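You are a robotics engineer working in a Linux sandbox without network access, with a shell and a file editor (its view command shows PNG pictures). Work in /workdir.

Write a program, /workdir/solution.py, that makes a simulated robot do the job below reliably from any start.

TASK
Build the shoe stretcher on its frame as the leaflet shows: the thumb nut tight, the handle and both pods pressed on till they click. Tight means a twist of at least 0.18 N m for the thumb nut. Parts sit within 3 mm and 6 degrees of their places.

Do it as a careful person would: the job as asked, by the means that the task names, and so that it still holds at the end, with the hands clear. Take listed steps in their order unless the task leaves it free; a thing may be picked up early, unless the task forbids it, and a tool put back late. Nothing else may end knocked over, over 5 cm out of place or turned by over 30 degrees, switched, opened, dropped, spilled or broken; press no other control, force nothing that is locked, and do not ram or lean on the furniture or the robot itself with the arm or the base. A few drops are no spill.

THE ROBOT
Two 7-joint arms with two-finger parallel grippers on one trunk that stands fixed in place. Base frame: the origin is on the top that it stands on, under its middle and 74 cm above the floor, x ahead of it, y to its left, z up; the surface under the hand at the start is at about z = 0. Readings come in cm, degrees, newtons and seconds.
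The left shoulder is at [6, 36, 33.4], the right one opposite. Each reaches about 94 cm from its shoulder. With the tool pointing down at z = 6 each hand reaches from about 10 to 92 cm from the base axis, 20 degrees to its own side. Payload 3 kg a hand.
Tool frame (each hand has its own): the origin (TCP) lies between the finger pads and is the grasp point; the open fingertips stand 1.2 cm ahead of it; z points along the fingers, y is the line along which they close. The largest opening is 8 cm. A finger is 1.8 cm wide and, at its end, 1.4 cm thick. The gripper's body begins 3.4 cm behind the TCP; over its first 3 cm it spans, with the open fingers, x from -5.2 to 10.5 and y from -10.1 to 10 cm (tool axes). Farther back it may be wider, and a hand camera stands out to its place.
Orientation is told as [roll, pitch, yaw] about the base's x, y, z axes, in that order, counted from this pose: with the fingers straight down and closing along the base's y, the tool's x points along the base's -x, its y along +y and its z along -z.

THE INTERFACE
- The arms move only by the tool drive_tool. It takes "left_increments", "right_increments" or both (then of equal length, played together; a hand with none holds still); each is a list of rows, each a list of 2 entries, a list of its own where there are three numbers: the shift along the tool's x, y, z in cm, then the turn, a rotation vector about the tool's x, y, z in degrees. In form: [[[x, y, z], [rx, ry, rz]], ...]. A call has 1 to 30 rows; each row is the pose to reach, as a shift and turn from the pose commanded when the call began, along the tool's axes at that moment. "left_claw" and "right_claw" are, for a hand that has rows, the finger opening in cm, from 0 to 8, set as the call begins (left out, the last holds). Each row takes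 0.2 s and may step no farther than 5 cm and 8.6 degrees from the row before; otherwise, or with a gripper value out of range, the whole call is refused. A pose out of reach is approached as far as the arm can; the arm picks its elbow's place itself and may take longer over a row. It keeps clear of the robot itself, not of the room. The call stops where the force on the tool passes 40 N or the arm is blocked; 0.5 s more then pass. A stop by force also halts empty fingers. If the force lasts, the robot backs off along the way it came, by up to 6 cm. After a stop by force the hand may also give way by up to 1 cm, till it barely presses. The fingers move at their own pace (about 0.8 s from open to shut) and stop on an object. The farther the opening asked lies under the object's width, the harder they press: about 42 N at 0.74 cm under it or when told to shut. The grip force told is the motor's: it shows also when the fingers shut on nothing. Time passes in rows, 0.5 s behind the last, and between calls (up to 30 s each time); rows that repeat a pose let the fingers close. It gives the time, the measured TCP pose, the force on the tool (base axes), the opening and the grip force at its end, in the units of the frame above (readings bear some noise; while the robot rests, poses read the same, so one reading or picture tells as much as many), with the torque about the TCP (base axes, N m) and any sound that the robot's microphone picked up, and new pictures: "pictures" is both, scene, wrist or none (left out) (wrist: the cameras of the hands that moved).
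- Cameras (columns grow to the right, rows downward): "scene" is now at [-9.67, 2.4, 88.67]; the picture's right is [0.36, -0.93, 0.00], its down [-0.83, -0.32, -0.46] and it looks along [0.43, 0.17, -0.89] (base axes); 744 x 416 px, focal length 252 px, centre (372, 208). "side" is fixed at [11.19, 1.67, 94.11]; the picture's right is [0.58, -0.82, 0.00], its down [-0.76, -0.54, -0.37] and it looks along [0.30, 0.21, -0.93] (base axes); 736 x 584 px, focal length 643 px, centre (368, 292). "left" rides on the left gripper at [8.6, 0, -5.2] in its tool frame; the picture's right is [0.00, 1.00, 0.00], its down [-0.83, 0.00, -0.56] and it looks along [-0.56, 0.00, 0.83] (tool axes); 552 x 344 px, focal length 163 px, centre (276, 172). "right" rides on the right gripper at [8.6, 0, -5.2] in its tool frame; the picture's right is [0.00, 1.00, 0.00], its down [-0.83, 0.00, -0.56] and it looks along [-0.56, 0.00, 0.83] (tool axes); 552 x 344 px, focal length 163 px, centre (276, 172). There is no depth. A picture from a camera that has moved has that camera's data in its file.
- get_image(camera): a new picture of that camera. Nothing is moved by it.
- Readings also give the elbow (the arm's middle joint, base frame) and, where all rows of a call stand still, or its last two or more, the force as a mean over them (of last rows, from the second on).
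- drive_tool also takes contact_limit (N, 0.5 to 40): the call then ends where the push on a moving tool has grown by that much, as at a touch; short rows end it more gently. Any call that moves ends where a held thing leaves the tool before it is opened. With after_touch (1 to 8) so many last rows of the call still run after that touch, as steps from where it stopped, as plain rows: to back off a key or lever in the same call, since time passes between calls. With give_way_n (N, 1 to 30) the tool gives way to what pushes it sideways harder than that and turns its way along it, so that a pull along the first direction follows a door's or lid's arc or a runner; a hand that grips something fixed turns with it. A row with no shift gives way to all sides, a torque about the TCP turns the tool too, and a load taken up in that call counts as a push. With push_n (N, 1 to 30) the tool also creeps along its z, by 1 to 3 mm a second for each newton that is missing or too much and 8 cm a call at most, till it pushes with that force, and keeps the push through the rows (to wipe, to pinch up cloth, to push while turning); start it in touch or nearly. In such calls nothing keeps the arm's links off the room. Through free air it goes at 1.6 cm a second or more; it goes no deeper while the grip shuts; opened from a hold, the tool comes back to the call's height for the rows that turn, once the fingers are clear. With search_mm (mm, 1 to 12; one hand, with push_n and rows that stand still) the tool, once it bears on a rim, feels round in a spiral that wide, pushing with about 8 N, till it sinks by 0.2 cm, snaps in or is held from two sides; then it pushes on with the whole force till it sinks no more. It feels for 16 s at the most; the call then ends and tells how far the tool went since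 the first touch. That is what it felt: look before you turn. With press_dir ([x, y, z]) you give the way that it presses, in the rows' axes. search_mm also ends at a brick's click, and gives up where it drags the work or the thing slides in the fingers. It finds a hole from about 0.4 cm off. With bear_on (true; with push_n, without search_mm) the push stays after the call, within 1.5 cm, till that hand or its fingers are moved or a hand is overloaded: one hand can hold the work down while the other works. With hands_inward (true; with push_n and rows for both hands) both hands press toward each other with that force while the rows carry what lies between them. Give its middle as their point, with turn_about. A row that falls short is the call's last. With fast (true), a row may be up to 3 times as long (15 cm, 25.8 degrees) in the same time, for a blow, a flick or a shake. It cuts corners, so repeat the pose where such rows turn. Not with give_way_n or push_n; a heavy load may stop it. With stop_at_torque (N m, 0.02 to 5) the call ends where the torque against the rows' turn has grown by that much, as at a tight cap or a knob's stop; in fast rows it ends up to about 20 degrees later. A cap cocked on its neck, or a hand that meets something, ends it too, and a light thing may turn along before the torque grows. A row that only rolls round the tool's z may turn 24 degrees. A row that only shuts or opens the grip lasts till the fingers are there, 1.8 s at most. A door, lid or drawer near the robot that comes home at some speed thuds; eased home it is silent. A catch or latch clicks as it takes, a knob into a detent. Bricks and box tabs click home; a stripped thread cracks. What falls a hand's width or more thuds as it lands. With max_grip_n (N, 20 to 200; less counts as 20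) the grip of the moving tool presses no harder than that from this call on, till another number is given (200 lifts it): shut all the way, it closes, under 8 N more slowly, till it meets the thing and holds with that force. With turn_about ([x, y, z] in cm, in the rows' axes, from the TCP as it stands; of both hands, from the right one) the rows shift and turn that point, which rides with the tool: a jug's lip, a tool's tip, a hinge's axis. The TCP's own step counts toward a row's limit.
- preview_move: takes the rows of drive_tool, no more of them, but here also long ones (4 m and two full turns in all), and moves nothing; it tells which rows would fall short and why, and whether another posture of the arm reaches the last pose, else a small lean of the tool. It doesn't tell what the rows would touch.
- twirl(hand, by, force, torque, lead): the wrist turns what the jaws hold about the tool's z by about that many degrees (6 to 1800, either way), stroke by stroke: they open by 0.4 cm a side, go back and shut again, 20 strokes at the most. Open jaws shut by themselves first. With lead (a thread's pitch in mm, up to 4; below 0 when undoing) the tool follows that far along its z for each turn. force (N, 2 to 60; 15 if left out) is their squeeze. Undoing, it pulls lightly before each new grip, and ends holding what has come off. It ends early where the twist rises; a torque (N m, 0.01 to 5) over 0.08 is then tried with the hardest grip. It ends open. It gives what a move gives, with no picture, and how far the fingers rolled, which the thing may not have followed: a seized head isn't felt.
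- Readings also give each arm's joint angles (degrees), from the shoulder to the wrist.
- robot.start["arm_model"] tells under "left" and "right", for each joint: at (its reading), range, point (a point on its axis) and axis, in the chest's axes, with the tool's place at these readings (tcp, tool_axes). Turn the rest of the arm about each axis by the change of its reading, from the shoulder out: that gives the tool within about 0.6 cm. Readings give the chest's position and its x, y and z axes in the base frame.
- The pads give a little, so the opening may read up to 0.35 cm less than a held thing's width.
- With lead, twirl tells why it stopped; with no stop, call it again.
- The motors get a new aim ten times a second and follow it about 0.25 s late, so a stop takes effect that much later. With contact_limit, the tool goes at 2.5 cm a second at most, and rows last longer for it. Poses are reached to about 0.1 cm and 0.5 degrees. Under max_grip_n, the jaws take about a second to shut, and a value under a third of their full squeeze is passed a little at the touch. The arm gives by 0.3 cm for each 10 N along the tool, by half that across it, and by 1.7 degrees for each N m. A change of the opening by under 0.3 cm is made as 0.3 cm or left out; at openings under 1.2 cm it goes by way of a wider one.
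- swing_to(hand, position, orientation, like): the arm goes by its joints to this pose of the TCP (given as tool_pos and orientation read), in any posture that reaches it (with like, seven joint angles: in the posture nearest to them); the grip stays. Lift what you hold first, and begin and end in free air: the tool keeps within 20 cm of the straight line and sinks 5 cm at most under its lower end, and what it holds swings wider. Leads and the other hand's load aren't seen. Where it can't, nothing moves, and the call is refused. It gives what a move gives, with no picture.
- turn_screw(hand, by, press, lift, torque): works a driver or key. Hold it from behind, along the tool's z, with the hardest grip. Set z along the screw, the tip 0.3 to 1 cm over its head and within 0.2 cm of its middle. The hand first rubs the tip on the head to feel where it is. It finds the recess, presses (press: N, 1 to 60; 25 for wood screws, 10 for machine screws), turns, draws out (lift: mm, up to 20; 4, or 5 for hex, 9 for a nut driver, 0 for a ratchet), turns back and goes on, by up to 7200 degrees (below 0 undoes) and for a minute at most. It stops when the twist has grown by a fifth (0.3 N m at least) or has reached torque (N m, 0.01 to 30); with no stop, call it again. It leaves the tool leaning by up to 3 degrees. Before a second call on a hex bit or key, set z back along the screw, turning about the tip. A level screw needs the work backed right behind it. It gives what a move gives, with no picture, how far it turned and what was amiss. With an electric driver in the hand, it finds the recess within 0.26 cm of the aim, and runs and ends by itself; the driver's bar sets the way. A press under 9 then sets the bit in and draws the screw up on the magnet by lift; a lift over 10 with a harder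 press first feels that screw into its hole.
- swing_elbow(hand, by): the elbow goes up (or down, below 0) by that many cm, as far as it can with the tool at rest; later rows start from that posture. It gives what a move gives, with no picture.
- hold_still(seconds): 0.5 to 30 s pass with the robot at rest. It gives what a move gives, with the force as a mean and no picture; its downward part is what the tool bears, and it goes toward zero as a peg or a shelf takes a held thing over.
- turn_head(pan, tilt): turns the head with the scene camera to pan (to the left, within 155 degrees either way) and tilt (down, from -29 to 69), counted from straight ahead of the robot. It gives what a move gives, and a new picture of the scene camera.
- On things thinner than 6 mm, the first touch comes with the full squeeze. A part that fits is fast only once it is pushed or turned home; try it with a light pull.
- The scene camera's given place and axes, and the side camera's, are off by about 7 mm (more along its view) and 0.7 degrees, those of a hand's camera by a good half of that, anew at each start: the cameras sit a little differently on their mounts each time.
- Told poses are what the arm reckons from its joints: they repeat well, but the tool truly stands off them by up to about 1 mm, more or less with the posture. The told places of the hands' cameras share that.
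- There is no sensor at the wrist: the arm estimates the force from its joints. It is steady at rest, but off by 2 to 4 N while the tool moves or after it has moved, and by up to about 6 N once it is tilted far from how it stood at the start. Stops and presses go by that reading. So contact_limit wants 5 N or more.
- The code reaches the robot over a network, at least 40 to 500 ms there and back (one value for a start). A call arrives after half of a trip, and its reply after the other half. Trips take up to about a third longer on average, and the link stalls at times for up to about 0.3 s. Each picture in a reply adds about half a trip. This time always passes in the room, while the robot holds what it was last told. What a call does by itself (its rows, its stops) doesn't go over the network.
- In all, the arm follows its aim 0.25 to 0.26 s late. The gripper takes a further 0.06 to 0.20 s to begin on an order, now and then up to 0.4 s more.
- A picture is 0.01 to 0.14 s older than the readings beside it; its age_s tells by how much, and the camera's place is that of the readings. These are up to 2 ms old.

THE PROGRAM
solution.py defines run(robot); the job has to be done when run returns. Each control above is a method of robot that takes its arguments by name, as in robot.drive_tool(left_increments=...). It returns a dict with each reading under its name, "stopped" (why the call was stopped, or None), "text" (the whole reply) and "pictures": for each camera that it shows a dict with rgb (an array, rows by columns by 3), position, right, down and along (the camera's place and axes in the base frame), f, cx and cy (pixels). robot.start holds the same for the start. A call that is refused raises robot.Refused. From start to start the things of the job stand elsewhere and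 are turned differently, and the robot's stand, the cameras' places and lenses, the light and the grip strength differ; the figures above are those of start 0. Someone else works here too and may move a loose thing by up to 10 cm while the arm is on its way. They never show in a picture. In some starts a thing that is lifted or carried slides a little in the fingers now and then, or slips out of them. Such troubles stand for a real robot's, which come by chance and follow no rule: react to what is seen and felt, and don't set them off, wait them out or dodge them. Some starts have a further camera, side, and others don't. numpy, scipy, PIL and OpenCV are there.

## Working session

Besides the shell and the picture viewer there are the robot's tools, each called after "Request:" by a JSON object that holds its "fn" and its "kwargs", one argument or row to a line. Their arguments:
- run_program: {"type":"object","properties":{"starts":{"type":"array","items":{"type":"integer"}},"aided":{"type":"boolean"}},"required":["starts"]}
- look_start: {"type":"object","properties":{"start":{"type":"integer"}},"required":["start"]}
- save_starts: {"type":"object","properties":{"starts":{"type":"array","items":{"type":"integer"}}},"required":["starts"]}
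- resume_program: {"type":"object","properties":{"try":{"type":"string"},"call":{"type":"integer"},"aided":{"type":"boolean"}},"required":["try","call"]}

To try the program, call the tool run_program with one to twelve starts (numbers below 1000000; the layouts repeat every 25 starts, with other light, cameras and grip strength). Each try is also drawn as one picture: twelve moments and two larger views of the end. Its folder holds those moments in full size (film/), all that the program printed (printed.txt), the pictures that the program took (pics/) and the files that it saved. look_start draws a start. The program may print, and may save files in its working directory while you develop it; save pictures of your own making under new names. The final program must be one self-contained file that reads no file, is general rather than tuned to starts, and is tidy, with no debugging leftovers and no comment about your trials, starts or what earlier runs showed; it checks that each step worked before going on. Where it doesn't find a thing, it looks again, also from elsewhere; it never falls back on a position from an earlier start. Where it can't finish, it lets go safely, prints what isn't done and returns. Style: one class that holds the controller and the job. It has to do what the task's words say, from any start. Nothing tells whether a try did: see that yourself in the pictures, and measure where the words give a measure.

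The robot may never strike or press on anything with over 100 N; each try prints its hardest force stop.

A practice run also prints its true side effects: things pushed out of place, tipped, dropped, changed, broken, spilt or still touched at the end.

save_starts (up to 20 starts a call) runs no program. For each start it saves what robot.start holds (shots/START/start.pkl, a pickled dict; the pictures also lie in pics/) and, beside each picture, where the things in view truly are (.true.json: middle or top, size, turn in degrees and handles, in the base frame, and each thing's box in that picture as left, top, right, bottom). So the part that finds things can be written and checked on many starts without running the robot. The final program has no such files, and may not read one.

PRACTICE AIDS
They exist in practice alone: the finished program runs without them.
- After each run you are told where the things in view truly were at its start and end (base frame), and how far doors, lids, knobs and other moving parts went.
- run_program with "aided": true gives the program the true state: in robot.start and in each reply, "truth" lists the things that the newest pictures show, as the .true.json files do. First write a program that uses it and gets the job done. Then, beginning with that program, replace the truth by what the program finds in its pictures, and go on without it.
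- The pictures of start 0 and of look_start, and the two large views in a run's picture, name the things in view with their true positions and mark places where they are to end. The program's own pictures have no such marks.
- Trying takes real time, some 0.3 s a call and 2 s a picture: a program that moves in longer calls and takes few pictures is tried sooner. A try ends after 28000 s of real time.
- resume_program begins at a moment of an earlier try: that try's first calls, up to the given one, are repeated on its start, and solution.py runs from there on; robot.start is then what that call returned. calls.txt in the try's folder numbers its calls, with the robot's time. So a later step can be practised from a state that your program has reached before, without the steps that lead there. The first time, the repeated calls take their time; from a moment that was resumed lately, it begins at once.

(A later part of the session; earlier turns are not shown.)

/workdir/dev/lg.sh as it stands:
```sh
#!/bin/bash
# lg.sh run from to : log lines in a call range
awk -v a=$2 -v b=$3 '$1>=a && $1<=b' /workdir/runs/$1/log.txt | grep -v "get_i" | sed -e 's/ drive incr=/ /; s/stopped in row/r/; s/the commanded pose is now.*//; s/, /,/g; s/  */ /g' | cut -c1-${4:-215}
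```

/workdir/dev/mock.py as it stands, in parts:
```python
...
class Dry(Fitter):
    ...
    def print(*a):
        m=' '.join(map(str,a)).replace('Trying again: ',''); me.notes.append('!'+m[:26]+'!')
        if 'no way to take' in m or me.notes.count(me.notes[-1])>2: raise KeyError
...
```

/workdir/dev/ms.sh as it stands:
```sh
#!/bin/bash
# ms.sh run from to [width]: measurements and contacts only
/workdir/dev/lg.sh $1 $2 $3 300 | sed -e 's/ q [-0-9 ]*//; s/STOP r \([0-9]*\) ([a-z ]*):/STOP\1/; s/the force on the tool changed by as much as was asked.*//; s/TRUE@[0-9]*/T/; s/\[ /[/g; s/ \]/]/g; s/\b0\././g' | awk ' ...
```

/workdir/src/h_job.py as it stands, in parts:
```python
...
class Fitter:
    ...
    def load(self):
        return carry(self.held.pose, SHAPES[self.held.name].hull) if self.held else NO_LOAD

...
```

```bash
cd /workdir; cat src/e_parts.py; cat src/g_see.py
```

```text
# ---------------------------------------------------------------- how the parts are held and where they go

def grips(point, width, slack, yaw=0, leans=(0,), rolls=(0,), cost=0, firm=True, proud=0):
    """Tool poses in a part's axes, with the camera on either side; a leaning tool keeps its lowest corner as high.

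    Only a firm grip serves for mounting. With the part on its seat, the fingers may reach by proud into the assembly.
    """
    found = []
    for lean, roll, flip in product(leans, rolls, (np.eye(4), FLIP)):
        lift = 0.9 * np.sin(np.radians(abs(lean))) - 1.2 * (1 - np.cos(np.radians(lean)))
        tool = pose(np.add(point, (0, 0, lift)), yaw=yaw) @ pose(roll=roll) @ pose(pitch=lean) @ DOWN @ flip
        found.append(Record(tool=tool, holds=inv(tool), width=width, opening=min(width + slack, 8), firm=firm, proud=proud,
                            play=0.05 + 0.05 * width if firm else 0.7, cost=cost + abs(lean) / 12 + abs(roll) / 8))
    return found


def spins(step, ends=(0,)):
    return [pose(roll=roll, yaw=yaw) for roll in range(0, 360, step) for yaw in ends]


def part(seat, lead, gate, entry, press, grips, stances, alike=UPRIGHT, way=(0, 0, -1), drop=0, lax=0.9):
    """Seat and way are in the frame's axes; the rest is in the part's own.

    lead: the point that meets a pin or a hole first, at gate before the seat; it has to go in by entry.
    press: the point to press on. drop: how far over its seat it is let go. lax: the angle that it may be off.
    """
    return Record(seat=seat, lead=np.array(lead, float), gate=gate, entry=entry, press=np.array(press, float), grips=grips,
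                  stances=np.array(stances), alike=np.array(alike), way=np.array(way, float), drop=drop, lax=lax)


GATE_GAP = 0.35
RUN_UP = 0.6
LEANS = (0, -15, 15, -30, 30, -45, 45)
HALVES = ("left half", "right half")
CLICKING = ("handle", *SOCKETS)


def half_part(side):
    """Only deep grips hold a toe half. They leave no room for a finger at the seat, so it slides down the last of the way."""
    holds = []
    for x, y, z, width, cost in ((1.2, 1.95, 2, 3.55, 0), (2.8, 1.8, 1.7, 3.35, 1), (-3.6, 1.5, 2.3, 3, 0)):
        holds += grips((x, side * y, z), width, 2, leans=LEANS[:3], cost=cost, firm=x > 0, proud=0.1)
        holds += grips((x, side * y, z), width, 2, leans=LEANS[3:], cost=cost + 1, firm=False)
    return part(pose((6.36, side * 0.42, 1.4)), (-4.44, side * 1.18, 0), 4.9, 0.6, (-6.1, side * 1.3, 4.4), holds, UPRIGHT, drop=2.9)


def pod_part(name, side):
    holds = grips((-1.15, 0, 0.55), 1.5, 1.3, leans=(-12, -16), cost=-1, proud=0.34)
    holds += grips((-0.3, 0, 0.58), 1.5, 1.1, leans=LEANS, firm=False)
    for yaw in range(15, 180, 15):
        holds += grips((-0.15, 0, 0.58), 2, 1.1, yaw, LEANS, cost=3, firm=False)
    seat = pose(np.add((6.36, side * 0.42, 1.67), SOCKETS[name]), pitch=90)
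    return part(seat, (1.16, 0, 0), 0.9, 0.5, (-1.14, 0, 0), holds, [pose((0, 0, 0.8))], spins(10), lax=4)


NUT_ON_TABLE = pose((0, 0, 0.7), pitch=90)
NUT_GRIPS = (grips((0, 0, 1.5), 2.4, 1.2) + grips((0, 0, 1.4), 2.4, 1, leans=LEANS, cost=0.5, firm=False)
             + grips((0, 0, 1.85), 2.4, 1, leans=(0, -10, 10, -20, 20, -30, 30), cost=2, firm=False))
SPINDLE_GRIPS = (grips((0.6, 0, 0.62), 0.7, 1.8, proud=3) + grips((4.3, 0, 0.95), 1.5, 1.4, leans=LEANS, cost=1)
                 + grips((0.3, 0, 0.62), 0.7, 1.6, leans=LEANS, cost=1) + grips((-2.6, 0, 0.62), 0.7, 1.6, leans=LEANS, cost=5))
HEEL_GRIPS = (grips((1.2, 0, 3.2), 5.3, 2.2, leans=LEANS[:5]) + grips((1.2, 0, 4.2), 5.1, 2.2, leans=LEANS[:5], cost=1)
              + grips((0.3, 0, 4.2), 5.1, 2.2, 90, LEANS[:5], cost=1, firm=False))
YOKE_GRIPS = (grips((-1.2, 0, 0.8), 4.5, 1.5, leans=LEANS[:3], proud=0.3) + grips((0, 0, 0.85), 3.8, 0.9, 90, cost=1, proud=0.4)
              + grips((-1.2, 0, 0.45), 4.5, 1.2, leans=LEANS[:3], rolls=(-10, 10), firm=False)
              + [grip for x, y, width, yaw in ((-1.2, 0, 4.5, 0), (0, 0, 3.8, 90), (-0.68, -0.33, 4.5, -33), (-0.68, 0.33, 4.5, 33))
                 for lean in LEANS[:5] for grip in grips((x, y, 1.11), width, 1.2, yaw, [lean], cost=4 + abs(3 * y), firm=not (lean or y))])
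WHEEL_GRIPS = grips((0, 0, 0.5), 3.6, 1.6, leans=LEANS[:3])
HANDLE_GRIPS = (grips((-0.6, 0, 0.82), 2.3, 1.4, leans=LEANS) + grips((-1.85, 0, 0.3), 2.3, 1.4, leans=LEANS, cost=0.5)
                + grips((0, 0, 0.82), 4.6, 1.2, 90, LEANS, firm=False))

PARTS = {
    "left half": half_part(1),
    "right half": half_part(-1),
    "spindle": part(pose((-6.53, 0, 3.8)), (4.26, 0, 0), 1.8, 1.1, (1, 0, 0), SPINDLE_GRIPS,
                    [pose((0, 0, 2.65)), pose((0, 0, 0.75), pitch=-2.4)], spins(15), lax=0.6),
    "heel": part(pose((-7.33, 0, 1.4)), (0.05, 0, 0), 4.2, 0.6, (0.05, 0, 4.4), HEEL_GRIPS, UPRIGHT),
    "yoke": part(pose((3.06, 0, 5.95)), (0, 0, -0.15), 1.1, 0.55, (-0.6, 0, 0.15), YOKE_GRIPS,
                 [pose((0, 0, 1.75)), pose((0, 0, 0.15))], drop=0.45, lax=1.5),
    "nut": part(pose((4.12, 0, 6.8), pitch=90), (0.7, 0, 0), 0.8, 0.2, (-0.7, 0, 0),
                [Record(**{**vars(grip), "tool": inv(NUT_ON_TABLE) @ grip.tool, "holds": grip.holds @ NUT_ON_TABLE}) for grip in NUT_GRIPS],
                [NUT_ON_TABLE], spins(15), lax=1.5),
    "wheel": part(pose((-12.38, 0, 3.8)), (0, 0, 0), 3.2, 0.7, (-0.7, 0, 1.3), WHEEL_GRIPS,
                  [pose((0, 0, 3.4)), pose((0, 0, 1.92))], spins(15, (0, 180)), (1, 0, 0), lax=1.5),
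    "handle": part(pose((-15.8, 0, 3.8)), (2.33, 0, 0), 1.4, 0.7, (-2.31, 0, 0), HANDLE_GRIPS,
                   [pose((0, 0, 2.58)), pose((0, 0, 1.23))], spins(10), (1, 0, 0), lax=1.5),
    "white pod": pod_part("white pod", 1),
    "blue pod": pod_part("blue pod", -1),
}
ORDER = list(PARTS)
HOLDERS = {"spindle": ("rest", 0), "handle": ("rest", -13.75), "yoke": ("board", 0), "wheel": ("board", -6.4)}


def fallen(name, turns, *pinches):
    """How a part may lie after a fall (roll and pitch), and how to pinch it then (a point, an axis and the width there).

    A part that can't be set right in one go is first turned into the first of these poses.
    """
    poses = [pose(roll=roll, pitch=pitch) for roll, pitch in turns]
    return Record(poses=[raised(T, -carry(T, SHAPES[name].hull)[:, 2].min()) for T in poses], pinches=pinches)


FALLEN = {
    **{name: fallen(name, [(0, -90), (90 * side, 0), (-128 * side, 7)], ((1.5, 1.85 * side, 1.3), 1, 3.6),
                    ((0.8, 1.7 * side, 1.65), 2, 3.3), ((2.8, 1.6 * side, 1.4), 2, 2.8)) for name, side in zip(HALVES, (1, -1))},
    "spindle": fallen("spindle", [], ((0.6, 0, 0), 1, 0.7)),
    "heel": fallen("heel", [(0, 90), (95, -4), (-95, -4), (180, 0)], ((1, 0, 2.2), 1, 5.3), ((0.2, 0, 2.2), 0, 5.3), ((0.5, 0, 2.2), 2, 4.4)),
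    "yoke": fallen("yoke", [], ((-1.2, 0, 0), 1, 4.5), ((0, 0, 0), 0, 3.8)),
    "nut": fallen("nut", [(0, 0), (0, 46), (0, -90)], ((-0.2, 0, 0), 1, 2.4)),
    "wheel": fallen("wheel", [(0, 90)], ((0, 0, 0), 1, 3.7)),
    "handle": fallen("handle", [(0, 90)], ((0, 0, 0), 1, 2.3)),
    **{name: fallen(name, [(0, -48), (0, -80)], ((-0.3, 0, 0), 1, 1.5)) for name in SOCKETS},
}

# ---------------------------------------------------------------- telling where the parts are

FOUND = 1.7
STILL_THERE = 1.3
LOOKALIKE_TURNS = {"frame": (180,), "heel": (90, 180, 270), "yoke": range(60, 360, 60), "handle": (180,),
                   **{name: range(30, 360, 30) for name in SOCKETS}}
FACING_BONUS = {"nut": 0.32, **dict.fromkeys(CLICKING, 0.08)}


def covers_of(world, name, point):
    """The triangles of the other things near a point."""
    return np.concatenate([NOTHING] + [carry(T, SHAPES[other].triangles) for other, T in world.items() if other != name
                                       and norm(carry(T, SHAPES[other].centre) - point) < SHAPES[other].radius + 14])


def best_views(views, point, count=4):
    ranked = sorted(views, key=lambda view: -worth(view, point))[:count]
    return [view for view in ranked if worth(view, point) > 0] or ranked[:1]


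def merit(shape, T, views, covers):
    """How well the pictures show a thing at a pose: over FOUND where it is there, 3 at the very most."""
    return support(shape, T, views, covers) + np.sum(likeness(shape, T[None], views))


def stance_near(name, T):
    """The way of standing or lying that is like T, or None."""
    for stance, turned in product(PARTS[name].stances, T @ PARTS[name].alike):
        up = turned[:3, :3] @ stance[2, :3]
        if up[2] > np.cos(np.radians(11)) and abs(turned[2, 3] - stance[2, 3]) < 0.4:
            return at_height(levelled(turned, up, UP), stance[2, 3])
    return None


def filled(world, name, margin):
    """A function that tells which points lie under the table top, or inside or within a margin of the things but one."""
    heights = cv2.dilate(relief({other: T for other, T in world.items() if other != name}).heights, disc(margin))
    return lambda points: points[..., 2] < heights[cells(points)] - 0.3


def sighting(name, candidates, views, world):
    """The best fit from candidate poses, and its merit. The winner is also tried turned round, as it may look alike.

    A usual stance is likelier than any other, and so is the way round that the part was seen before. A hub, bore or peg
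    that faces the camera fits nearly as well when taken to face away, but not the other way round, so that is favoured.
    """
    shape, taken = SHAPES[name], filled(world, name, 0)

    def fitted(T):
        centre = carry(T, shape.centre)
        near, covers = best_views(views, centre), covers_of(world, name, centre)
        standing = stance_near(name, T) if name in PARTS else T
        spread = (1, 1, 0.5, 15, 15, 20) if standing is None else (1, 1, 0.03, 0.5, 0.5, 20)
        T = refine(shape, T if standing is None else standing, near, covers, spread, (0.5, 0.3, 0.2, 0.15))
        facing = np.mean([max(unit(view.camera[:3, 3] - centre) @ T[:3, 0], 0) for view in near])
        score = merit(shape, T, near, covers) - 0.1 * (standing is None) + FACING_BONUS.get(name, 0) * facing
        if name in world and T[:3, 0] @ world[name][:3, 0] < -0.2:
            score -= 0.1
        if name in PARTS and not engaged(name, {**world, name: T}):
            score -= 2 * max(taken(carry(T, shape.hull)).mean() - 0.12, 0)
        return score, T

    best = max(map(fitted, candidates), key=lambda fit: fit[0])
    centre = carry(best[1], shape.centre)
    turns = [pose(centre, yaw=yaw) @ pose(-centre) @ best[1] for yaw in LOOKALIKE_TURNS.get(name, ())]
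    if name == "nut":
        turns.append(best[1] @ pose((-0.44, 0, 0), yaw=180))
    return max([best, *map(fitted, turns)], key=lambda fit: fit[0])


def stance_groups(name, seen_before, loose):
    """The ways that a thing may stand, in groups that are each searched for. A loose search also looks on top of things."""
    if name not in PARTS:
        return [UPRIGHT]
    groups = [PARTS[name].stances]
    if seen_before or loose or SHAPES[name].radius < 2.2:
        groups += [[T] for T in FALLEN[name].poses]
    return [np.array([raised(T, z) for T in group for z in ((0, 0, 1.5, 3, 4.5) if loose else (0,))]) for group in groups]


def best_in(name, groups, views, area, world, loose, rng, hints=()):
    """The best fit of a thing in an area, and its merit."""
    taken = filled(world, name, 0.5)
    candidates = [T for group in groups for T in guesses(SHAPES[name], group, views, area, taken, loose, rng)]
    return sighting(name, [*hints, *candidates], views, world)


def still_there(name, world, view, margin, rng):
    """The pose of a part in a close picture; None if it doesn't show where it was, or shows better by a margin elsewhere."""
    T, shape = world[name], SHAPES[name]
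    centre = carry(T, shape.centre)
    score, seen = sighting(name, [T], [view], world)
    groups = [T[None]] + stance_groups(name, False, 0) * int(shape.radius < 2.2)
    rival, other = best_in(name, groups, [view], (centre - 7, centre + 7), world, 0, rng)
    if rival > score and norm(carry(other, shape.centre) - centre) < 0.6:
        score, seen = rival, other
    return seen if score > max(STILL_THERE, rival - margin) else None


def on_holder(name, world):
    stance = stance_near(name, world[name]) if name in HOLDERS and not engaged(name, world) else None
    return stance is not None and abs(stance[2, 3] - PARTS[name].stances[0][2, 3]) < 0.1


def holders_under(name, T):
    """The poses that a part's holder may have; the wheel and the handle would lie on it either way round."""
    turns = (0, 180) if name in ("wheel", "handle") else (0,)
    return [pose((*T[:2, 3], 0), yaw=heading(T) + turn) @ pose((-HOLDERS[name][1], 0, 0)) for turn in turns]


def mates(name, world):
    """The other parts that lie on the holder of a part."""
    return [other for other in HOLDERS if name in HOLDERS and other != name and other in world
            and HOLDERS[other][0] == HOLDERS[name][0] and on_holder(other, world)]


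def nearest_seat(name, T, frame):
    """The seat of a part; a round part keeps the spin that it has at T."""
    seats = frame @ PARTS[name].seat @ PARTS[name].alike
    seat = min(seats, key=lambda seat: apart(seat, T)[1])
    return seat if len(seats) == 1 else shifted(levelled(T, T[:3, 0], seat[:3, 0]), seat[:3, 3] - T[:3, 3])


def way_of(name, world):
    return world["frame"][:3, :3] @ PARTS[name].way


def lag(name, T, seat, way):
    """How far the leading point of a part at T still is from its seat."""
    return (carry(seat, PARTS[name].lead) - carry(T, PARTS[name].lead)) @ way


def engaged(name, world):
    """Whether a part is on its pins or in its hole, however far."""
    item, T, way = PARTS[name], world[name], way_of(name, world)
    seat = nearest_seat(name, T, world["frame"])
    miss = carry(seat, item.lead) - carry(T, item.lead)
    return -0.5 < miss @ way < item.gate and norm(np.cross(miss, way)) < 0.4 and apart(T, seat)[1] < 15


def assembly_seen(world, mounted, view):
    """The pose of the frame in one picture, told by the frame and all that is mounted on it, if enough of them shows."""
    things = [(SHAPES[name], world[name], covers_of(world, name, carry(world[name], SHAPES[name].centre)))
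              for name in ("frame", *mounted)]
    found = joined([match(shape, T, view, covers, 0.25) for shape, T, covers in things])
    trust = np.clip((found.length * found.sure).sum() / 120, 0.1, 1)
    return correction(things, [view], trust * np.repeat([0.1, 0.2], 3), (0.25, 0.15, 0.15), view.tool) @ world["frame"]


def best_fit(name, starts, view, world, spread, pivot):
    """The support and the pose of the best fit of a part to one picture. The first of the starts is the likeliest."""
    shape, covers = SHAPES[name], covers_of(world, name, starts[0][:3, 3])
    fits = [refine(shape, start, [view], covers, spread, (0.4, 0.3, 0.2, 0.15, 0.15), pivot) for start in starts]
    scores = [support(shape, fit, [view], covers) - 0.08 * bool(k) for k, fit in enumerate(fits)]
    return max(scores), fits[np.argmax(scores)]


def held_seen(name, T, world, view):
    """The support and the pose of a held part that may have slid or tipped since it was at T. A rod's slide doesn't show."""
    slides = (0,) if name == "spindle" else (0, 0.4, -0.4, 0.8)
    changes = [pose((0, 0, slide)) for slide in slides]
    changes += [pose(pitch=7 * side) for side in (-1, 1) if SHAPES[name].radius > 2.2]
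    changes += [pose((0.3 * side, 0, 0)) for side in (-1, 1) if name in HALVES]
    starts = [view.tool @ change @ inv(view.tool) @ T for change in changes]
    return best_fit(name, starts, view, world, (0.08, 0.05, 0.02 + max(slides) / 4, 1.5, 4, 1.5), view.tool)


def seated_seen(name, seat, world, view):
    """The support and the pose of a part that should be on its seat, or on the way there."""
    way = way_of(name, world)
    starts = [shifted(seat, -way * gap) for gap in np.arange(0, PARTS[name].gate + 0.2, 0.45)]
    lead = pose(carry(seat, PARTS[name].lead))
    return best_fit(name, starts, view, world, np.r_[0.05 + 0.25 * np.abs(way), 1.5, 1.5, 1.5], lead)
```

```bash
cd /workdir; python - <<'E'
import pickle
t=dict(pickle.load(open('runs/038_start403/texts.pkl','rb')))
print(t[306][900:])
E
dev/ms.sh 038_start403 290 345 230; grep -h heard runs/038_start403/log.txt | cut -c1-10,150-400
```

```text
 63.8]
heard: snap
stopped in row 15 (right hand): the held thing left the tool; the commanded pose is now the measured one
293 727 SEE blue pod 2.26 [40.33 -9.63 .8] hd 72 up [. -. 1.] 1 
293 727 SEE blue pod 2.28 [40.36 -9.64 .8] hd 66 up [. . 1.] 1 
295 734 . R 13 cont=10 > [39.91,-10.68,1.64] [-.1,-15.9,66.2] F [.0,-1.7,1.9] o 2.76
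296 735 . R 1 claw=.0 > [39.92,-10.69,1.64] [.3,-16.2,66.1] F [-.4,-1.4,1.6] o 1.44
301 744 MEAS blue pod s0.64 slid [.05 -. -.04 .26 -.37 -.38] miss [-.01 -.05 -1.94] [.3 -.2 .] fr [-.02 -.08 -.06] c [34.08 1.4 5.94] 
303 745 MEAS blue pod s0.76 slid [.04 -.02 -.08 .47 -.51 -.15] miss [-.05 -.02 -1.52] [-.1 -.1 .] fr [. -.07 -.06] c [34.14 1.37 5.52] 
304 747 . R 9 cont=7 > [33.52,.97,6.63] [-.1,74.2,-150.0] F [-.8,-1.7,2.2] o 1.42STOP3 
305 747 MEAS blue pod s0.77 slid [.03 -.02 -.08 .59 -.19 -.03] miss [-.01 .01 -1.51] [-.3 -.1 .] fr [-. -.07 -.05] c [34.09 1.34 5.52] 
306 758 . R 15 push=10 pres=[-1.0,.0,.3] sear=4 > [33.18,1.09,6.37] [2.8,74.2,-146.7] F [-1.2,-1.5,3.4] o .0STOP15 the held thing left the tool; 
306 758 !! Trying again: the blue pod slipped out of the fingers.
309 762 SEAT blue pod s0.82 off [-. . .07] [-. -.1 -.] 
311 766 SEAT blue pod s0.71 off [-. -.01 -.01] [.2 -.1 -.] 
311 766 SEE blue pod 1.81 [33.97 1.36 3.93] hd 120 up [-1. . -.02] 2 
312 766 SEAT blue pod s0.84 off [. -. -.13] [. .1 .] 
313 771 . R 4 claw=.0 > [33.96,1.38,8.3] [.1,.4,150.3] F [-1.8,-.8,1.2] o .0
314 774 . R 11 cont=8 > [34.01,1.4,6.45] [.2,-.3,149.8] F [1.4,-1.4,2.4] o .0STOP10 
315 777 . R 15 push=30 pres=[.0,-.0,1.0] > [34.04,1.44,6.39] [.2,-.2,149.9] F [-4.2,-10.2,32.0] o .0
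317 778 SEAT blue pod s0.89 off [. -. -.13] [. .1 .] 
318 781 . R 2 claw=.0 > [33.92,1.45,8.32] [.2,-.2,149.9] F [.7,.6,1.9] o .0
319 784 . R 11 cont=8 > [34.0,1.51,6.42] [-.1,.0,150.2] F [-1.8,-.9,1.8] o .0STOP11 
320 787 . R 15 push=30 pres=[.0,.0,1.0] > [34.04,1.53,6.38] [-.2,.1,150.2] F [-8.9,-6.7,31.1] o .0
322 788 SEAT blue pod s0.89 off [. -. -.13] [. .1 .] 
323 790 . R 2 claw=.0 > [33.92,1.45,8.24] [.1,-.1,150.0] F [-1.2,-2.1,.6] o .0
324 794 . R 11 cont=8 > [34.01,1.43,6.44] [.1,.0,150.0] F [-1.1,-.9,2.4] o .0STOP11 
325 797 . R 15 push=30 pres=[.0,-.0,1.0] > [34.03,1.5,6.39] [.0,.2,150.1] F [-6.9,-9.3,31.6] o .0
327 798 SEAT blue pod s0.88 off [.01 . -.13] [-.1 .1 .] 
327 798 !! Trying again: the blue pod would not go home.
330 802 SEAT blue pod s0.75 off [.01 . -.16] [-. .2 .] 
332 805 SEAT blue pod s0.61 off [. -. -.05] [. .1 -.] 
332 805 SEE blue pod 1.95 [34.12 1.48 3.94] hd 7 up [-1. .01 -.02] 2 
332 805 PLAN blue pod None 21.6s
332 805 !! Trying again: there is no way to take the blue pod.
334 831 SEAT blue pod s0.70 off [.01 -. -.04] [. .2 -.] 
336 835 SEAT blue pod s0.89 off [.01 -.01 .12] [.2 .2 -.] 
336 835 SEE blue pod 2.15 [34.12 1.5 3.99] hd 8 up [-1. -. -.03] 2 
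337 835 SEAT blue pod s0.90 off [. -. .05] [. .1 .] 
338 840 . R 4 claw=.0 > [33.98,1.53,8.42] [.0,.4,29.8] F [-.7,-2.1,1.3] o .0
339 843 . R 10 cont=8 > [34.09,1.45,6.44] [.0,-.1,30.2] F [-1.7,-1.9,2.0] o .0STOP10 
340 846 . R 15 push=30 pres=[.0,-.0,1.0] > [34.13,1.5,6.4] [.0,-.3,30.2] F [-7.4,-9.1,29.9] o .0
342 848 SEAT blue pod s0.90 off [.01 -.01 .06] [.3 .2 .] 
343 850 . R 2 claw=.0 > [33.97,1.55,8.42] [-.1,.1,30.2] F [-.1,-2.0,2.1] o .0
344 853 . R 10 cont=8 > [34.09,1.48,6.43] [-.1,.2,30.2] F [-.1,-1.6,.7] o .0STOP10 
345 856 . R 15 push=30 pres=[-.0,.0,1.0] > [34.12,1.5,6.39] [-.1,.0,30.3] F [-6.5,-9.9,29.8] o .0
254   627 5 49 11 STOP stopped in row 15 (left hand): it sank and bears again, or is held from two sides; the com {'the left tool went since the first touch': '[0.05, -1.57, 0.0]', 'heard': 'snap'}
282   681 7  {'heard': 'snap'}
306   758  -151 82 -15 STOP stopped in row 15 (right hand): the held thing left the tool; the commanded pose is now th {'the right tool went since the first touch': '[-0.31, 0.11, -0.25]', 'heard': 'snap'}
```

```bash
cd /workdir; grep "SEE nut\|PLAN nut\|!!" runs/038_start409/log.txt | cut -c1-200
```

```text
 34    72 SEE nut 2.32 [46.99  2.73  0.7 ] hd -49 up [-1.  0.  0.] 13 
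 34    72 PLAN nut left mount c1.0 take [46.99  2.74  1.5 ] 0,0,138 put [36.45  5.53  7.6 ] 0,0,135 w3.6 n17 0.5s
 34    72 PLAN nut None 0.5s
156   324 PLAN nut left mount c0.0 take [46.99  2.74  1.5 ] 0,0,138 put [36.49  5.53  7.6 ] 0,0,135 w3.6 n16 0.4s
159   334 SEE nut 2.43 [46.99  2.64  0.7 ] hd 155 up [-1. -0. -0.] 1 
159   334 SEE nut 2.46 [46.99  2.64  0.7 ] hd 161 up [-1.  0.  0.] 1 
165   346 !! Trying again: the nut slipped out of the fingers.
170   352 SEE nut 0.93 [50.13  6.48  1.33] hd -83 up [-0.08  0.    1.  ] 2 
172   360 SEE nut 0.99 [47.86 19.39  4.35] hd -68 up [-0.61  0.52  0.61] 3 
174   368 SEE nut 1.43 [36.53  9.79  5.8 ] hd 5 up [-0.21  0.22  0.95] 4 
200   424 SEE nut 2.04 [53.78 -0.86  1.34] hd 92 up [0.02 0.02 1.  ] 12 
200   424 PLAN nut left shove c29.6 take [53.52  2.07  2.9 ] 0,-15,0 put [ 53.52 -10.93   2.9 ] 0,-15,0 w0.0 n13 16.8s
205   458 SEE nut 1.99 [53.87 -0.96  1.15] hd 90 up [-0.02  0.06  1.  ] 1 
205   458 SEE nut 2.01 [53.88 -0.97  1.14] hd 89 up [-0.02  0.03  1.  ] 1 
217   486 SEE nut 2.03 [ 53.21 -13.06   1.25] hd 85 up [-0.    0.04  1.  ] 2 
217   486 PLAN nut right right c14.7 take [ 53.2  -13.26   2.25] 0,-10,85 put [ 44.   -12.23   1.6 ] 0,50,90 w3.9 n25 2.6s
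223   504 SEE nut 1.95 [ 53.23 -13.27   1.14] hd -95 up [-0.02  0.02  1.  ] 1 
223   504 SEE nut 1.95 [ 53.23 -13.29   1.16] hd -95 up [-0.02  0.02  1.  ] 1 
223   504 !! The nut does not lie where it seemed to.
223   504 PLAN nut left shove c25.1 take [ 55.66 -13.27   2.82] 0,-30,0 put [ 44.66 -13.27   2.82] 0,-30,0 w0.5 n14 25.9s
228   546 SEE nut 1.97 [ 53.07 -12.99   1.23] hd 89 up [ 0.03 -0.67 -0.75] 1 
228   546 SEE nut 1.90 [ 53.02 -13.     1.25] hd 89 up [ 0.03  0.7  -0.71] 1 
228   546 !! The nut does not lie where it seemed to.
228   546 PLAN nut right right c15.8 take [ 53.06 -13.19   2.23] 0,-10,89 put [ 44.   -12.24   1.6 ] 0,50,90 w4.0 n24 4.8s
233   565 SEE nut 1.90 [ 53.25 -13.36   1.14] hd -95 up [-0.01 -0.33 -0.94] 1 
233   565 SEE nut 1.97 [ 53.25 -13.37   1.15] hd -95 up [-0.01  0.3  -0.95] 1 
233   565 !! The nut does not lie where it seemed to.
233   565 PLAN nut left shove c25.3 take [ 55.68 -13.37   2.82] 0,-30,0 put [ 44.68 -13.37   2.82] 0,-30,0 w0.5 n14 31.3s
238   610 SEE nut 1.98 [ 52.96 -13.03   1.32] hd 90 up [ 0.03 -0.72 -0.69] 1 
238   610 SEE nut 1.94 [ 53.05 -13.03   1.27] hd 90 up [ 0.03  0.74 -0.67] 1 
238   610 !! The nut does not lie where it seemed to.
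238   610 PLAN nut right right c15.5 take [ 52.96 -13.23   2.31] 0,-10,90 put [ 44.   -12.24   1.6 ] 0,50,90 w3.9 n23 5.1s
243   630 SEE nut 1.90 [ 53.23 -13.34   1.15] hd -94 up [-0.01 -0.44 -0.9 ] 1 
243   630 SEE nut 1.92 [ 53.23 -13.14   1.22] hd -110 up [ 0.7  -0.06  0.71] 1 
243   630 !! The nut does not lie where it seemed to.
243   630 PLAN nut None 10.0s
243   630 !! Trying again: there is no way to take the nut.
248   648 SEE nut 2.00 [ 53.26 -13.37   1.16] hd -94 up [-0.02 -0.01  1.  ] 2 
248   648 PLAN nut left shove c25.1 take [ 55.69 -13.37   2.83] 0,-30,0 put [ 44.69 -13.37   2.83] 0,-30,0 w0.5 n14 36.4s
254   695 SEE nut 1.70 [ 53.1  -13.04   1.25] hd 87 up [0.02 0.03 1.  ] 1 
254   695 SEE nut 1.70 [ 53.13 -13.03   1.23] hd 87 up [ 0.01 -0.01  1.  ] 1 
254   695 !! The nut does not lie where it seemed to.
254   695 PLAN nut right right c15.1 take [ 53.09 -13.24   2.24] 0,-10,87 put [ 44.   -12.24   1.6 ] 0,50,90 w3.9 n24 3.3s
259   713 SEE nut 1.92 [ 53.22 -13.44   1.23] hd -94 up [-0.01 -0.24  0.97] 1 
259   713 SEE nut 1.90 [ 53.16 -12.98   1.04] hd 106 up [-0.69 -0.05  0.72] 1 
259   713 !! The nut does not lie where it seemed to.
259   713 PLAN nut left shove c25.7 take [ 52.96 -10.01   1.67] 0,-15,0 put [ 52.96 -14.01   1.67] 0,-15,0 w0.0 n13 39.4s
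264   757 SEE nut 1.82 [ 53.08 -13.03   1.23] hd 84 up [-0.03  0.69  0.72] 1 
264   757 SEE nut 2.00 [ 53.34 -13.12   1.  ] hd 84 up [-0.02  0.06  1.  ] 1 
264   757 !! The nut does not lie where it seemed to.
264   757 PLAN nut right right c14.7 take [ 53.32 -13.32   2.  ] 0,-10,84 put [ 44.   -12.23   1.6 ] 0,50,90 w4.1 n24 2.9s
269   775 SEE nut 1.97 [ 53.23 -13.28   1.07] hd -94 up [ 0.01 -0.75  0.66] 1 
269   775 SEE nut 1.96 [ 53.23 -13.33   1.11] hd -94 up [-0.   -0.02  1.  ] 1 
269   775 !! The nut does not lie where it seemed to.
269   775 PLAN nut left shove c25.3 take [ 55.66 -13.28   2.74] 0,-30,0 put [ 43.66 -13.28   2.74] 0,-30,0 w0.5 n14 36.3s
274   819 SEE nut 1.85 [ 53.04 -13.01   1.25] hd 90 up [ 0.04 -0.22  0.98] 1 
274   819 SEE nut 1.99 [ 53.19 -13.01   1.17] hd 89 up [0.01 0.18 0.98] 1 
274   819 !! The nut does not lie where it seemed to.
274   819 PLAN nut right right c15.6 take [ 53.18 -13.21   2.17] 0,-10,88 put [ 44.   -12.24   1.6 ] 0,50,90 w4.1 n24 6.2s
279   841 SEE nut 1.90 [ 53.25 -12.88   1.11] hd 86 up [0.01 0.8  0.6 ] 1 
279   841 SEE nut 1.91 [ 53.25 -12.87   1.1 ] hd 86 up [0.  0.8 0.6] 1 
295   867 SEE nut 2.45 [ 44.01 -12.47   0.7 ] hd 67 up [-1. -0.  0.] 2 
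295   867 PLAN nut left mount c0.1 take [ 44.01 -12.47   1.5 ] 0,0,-113 put [36.49  5.53  7.6 ] 0,0,-120 w3.6 n19 0.5s
301   884 SEE nut 2.25 [ 43.94 -12.42   0.7 ] hd -113 up [-1.  0. -0.] 1 
301   884 SEE nut 2.30 [ 43.94 -12.43   0.7 ] hd -144 up [-1. -0. -0.] 1 
435  1337 !! The shoe stretcher is built.
```

```bash
cd /workdir; export OMP_NUM_THREADS=1; cat dev/v_look.py; cat dev/lib.py; cat dev/t_at.py; grep -n "nut" src/b_shapes.py
```

```text
"""v_look.py run n1,n2,.. [scale]: pictures of looks with the believed world drawn in."""
exec(open('/workdir/dev/lib.py').read())
def draw(l,k=3,world=None,win=None):
    v=view_of(l); world=world or l.world
    im=cv2.resize(np.clip(v.image[...,::-1]*max(1,115/v.image[:280].mean()),0,255).astype(np.uint8),None,fx=k,fy=k,interpolation=cv2.INTER_CUBIC)
    for n,T in world.items():
        if norm(T[:3,3]-v.camera[:3,3])>30: continue
        m=match(SHAPES[n],T,v,covers_of(world,n,carry(T,SHAPES[n].centre)),.3)
        for p,w,o in zip(m.pixels,m.sure,m.offset): cv2.circle(im,tuple(np.round(((p+.5)*k-.5)*8).astype(int)),8,(0,255,0) if w>.4 and abs(o)<1 else (255,0,255),-1,cv2.LINE_AA,3)
    x0,y0,x1,y1=win or (150,40,400,290)
    return np.ascontiguousarray(im[y0*k:y1*k,x0*k:x1*k])
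if __name__=='__main__':
    L=load_run('/workdir/runs/'+sys.argv[1]); ns=eval('[%s]'%sys.argv[2]); k=int(sys.argv[3]) if len(sys.argv)>3 else 3
    win=eval(sys.argv[4]) if len(sys.argv)>4 else None
    ims=[]
    for n in ns:
        i=[i for i,l in enumerate(L) if l.n==n][0]; l=L[i]; w=dict(l.world)
        if l.held:
            _,T=held_seen(l.held['name'],l.tool@l.held['pose'],w,view_of(l)); w[l.held['name']]=T
        ims.append(draw(l,k,w,win))
    cv2.imwrite('/workdir/pics/look.png',grid(ims,min(len(ims),2 if k>2 else 3)))
import sys,pickle,glob,time,json
import numpy as np,cv2
sys.path.insert(0,'/workdir/dev')
for _f in sorted(glob.glob('/workdir/src/[a-y]_*.py')):
    exec(compile(open(_f).read(),_f,'exec'),globals())
np.set_printoptions(precision=2,suppress=True,linewidth=200)
TN={'left toe half':'left half','right toe half':'right half','heel block':'heel','cone spindle':'spindle','knurled wheel':'wheel','yoke plate':'yoke','thumb nut':'nut','stretcher handle':'handle','white bunion pod':'white pod','blue bunion pod':'blue pod','stretcher frame':'frame'}
def true_pose(n,t):
    c,y=t['centre'],t['yaw']
    if n=='frame': return pose((c[0],c[1],0),yaw=y)
    if 'half' in n: return pose(c,yaw=y)@pose((0,-1.9 if n[0]=='l' else 1.9,-2.2))
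    if n=='heel': return pose(c,yaw=y)@pose((-.07,0,-2.2))
    if n=='yoke': return pose(c,yaw=y)
    if n=='nut': return pose(c,pitch=90)
    return pose(c,yaw=y+180)
def truths(V):
    out={}
    for p,d,T in V:
        for t in (T['things'] if isinstance(T,dict) else T):
            if t['name'] in TN: out[TN[t['name']]]=true_pose(TN[t['name']],t)
    return out
def grid(ims,n):
    h=max(i.shape[0] for i in ims); w=max(i.shape[1] for i in ims)
    ims=[cv2.copyMakeBorder(i,0,h-i.shape[0],0,w-i.shape[1],cv2.BORDER_CONSTANT) for i in ims]
    while len(ims)%n: ims.append(ims[0]*0)
    return np.vstack([np.hstack(ims[i:i+n]) for i in range(0,len(ims),n)])
def load_survey(f):
    V,start,scene=pickle.load(open(f,'rb'))
    tools=[tool_pose(d['left_tool_pos'],*d['left_orientation']) for p,d,t in V]
    mount=inv(tools[0])@camera_pose(V[0][0])
    return [make_view(p,T,d['left_opening'],mount) for (p,d,t),T in zip(V,tools)],mount,truths(V)
def crop(view,items,size=220,covers=None,pad=8):
    ms=[match(SHAPES[n],T,view,NOTHING if covers is None else covers,.3) for n,T in items]; uv=ms[0].pixels
    if len(uv)<3: return np.zeros((size,size,3),np.uint8)
    lo=np.maximum(uv.min(0).astype(int)-pad,0); hi=uv.max(0).astype(int)+pad
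    im=view.image[lo[1]:hi[1],lo[0]:hi[0],::-1]; k=size/max(im.shape[:2]); im=cv2.resize(np.clip(im*max(1,110/im.mean()),0,255).astype(np.uint8),None,fx=k,fy=k,interpolation=cv2.INTER_CUBIC)
    for m in ms:
        for p,w,o in zip(m.pixels,m.sure,m.offset): cv2.circle(im,tuple(np.round(((p-lo+.5)*k-.5)*8).astype(int)),7,(0,255,0) if w>.4 and abs(o)<1 else (255,0,255),-1,cv2.LINE_AA,3)
    return np.ascontiguousarray(im[::-1,::-1])
def load_run(d):
    """All looks of a run: records with picture, tool, opening, mount, world, held, truth."""
    L=pickle.load(open(d+'/looks.pkl','rb')); fs=[f for f in sorted(glob.glob(d+'/pics/*_left.png')+glob.glob(d+'/pics/*_right.png'),key=lambda f:int(f.split('/')[-1].split('_')[0])) if int(f.split('/')[-1].split('_')[0])]
    out=[]
    for l,f in zip(L,fs):
        p=json.load(open(f[:-3]+'json')); p['rgb']=cv2.imread(f)[...,::-1]; out.append(Record(pic=p,file=f,**l))
    return out
def view_of(l,mount=None): return make_view(l.pic,l.tool,l.opening,l.mount if mount is None else mount)
def surveys():
    for f in sorted(glob.glob('/workdir/runs/019*/survey.pkl')):
        v,m,t=load_survey(f); yield f.split('/')[3],v,m,t
    for d in sorted(glob.glob('/workdir/runs/020*')):
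        L=load_run(d)[:10]; t={}
        for l in L: t.update({n:true_pose(n,x) for n,x in l.truth.items() if n in TN.values()})
        yield d.split('/')[3],[view_of(l) for l in L],L[0].mount,t
"""t_at.py run n name : plans from the world of the first look at or after call n"""
exec(open('/workdir/dev/t_plan.py').read().split("if __name__")[0])
def show(m): return m and '%s %s c%.1f take %s %s put %s %s o%.1f'%(m.arm.hand,m.kind,m.cost,m.take[:3,3],ori(m.take),m.put[:3,3],ori(m.put),m.grip.opening)
def world_at(run,n): return [l for l in pickle.load(open('/workdir/runs/%s/looks.pkl'%run,'rb')) if l['n']>=n][0]['world']
if __name__=='__main__':
  name=sys.argv[3]
  for n in eval(sys.argv[2]):
    W=world_at(sys.argv[1],n); t=time.time()
    print(n,carry(W[name],SHAPES[name].centre),'hd %.0f'%heading(W[name]),'lift:',show(lifting_move(arms,name,W)),'%.0fs'%(time.time()-t),flush=True)
162:    "nut": round_part("brass", [(1.27, -0.7), (1.27, 0.26), (0.66, 0.26), (0.66, 0.7)], [(0.3, -0.7), (0.3, 0.7)]),
```

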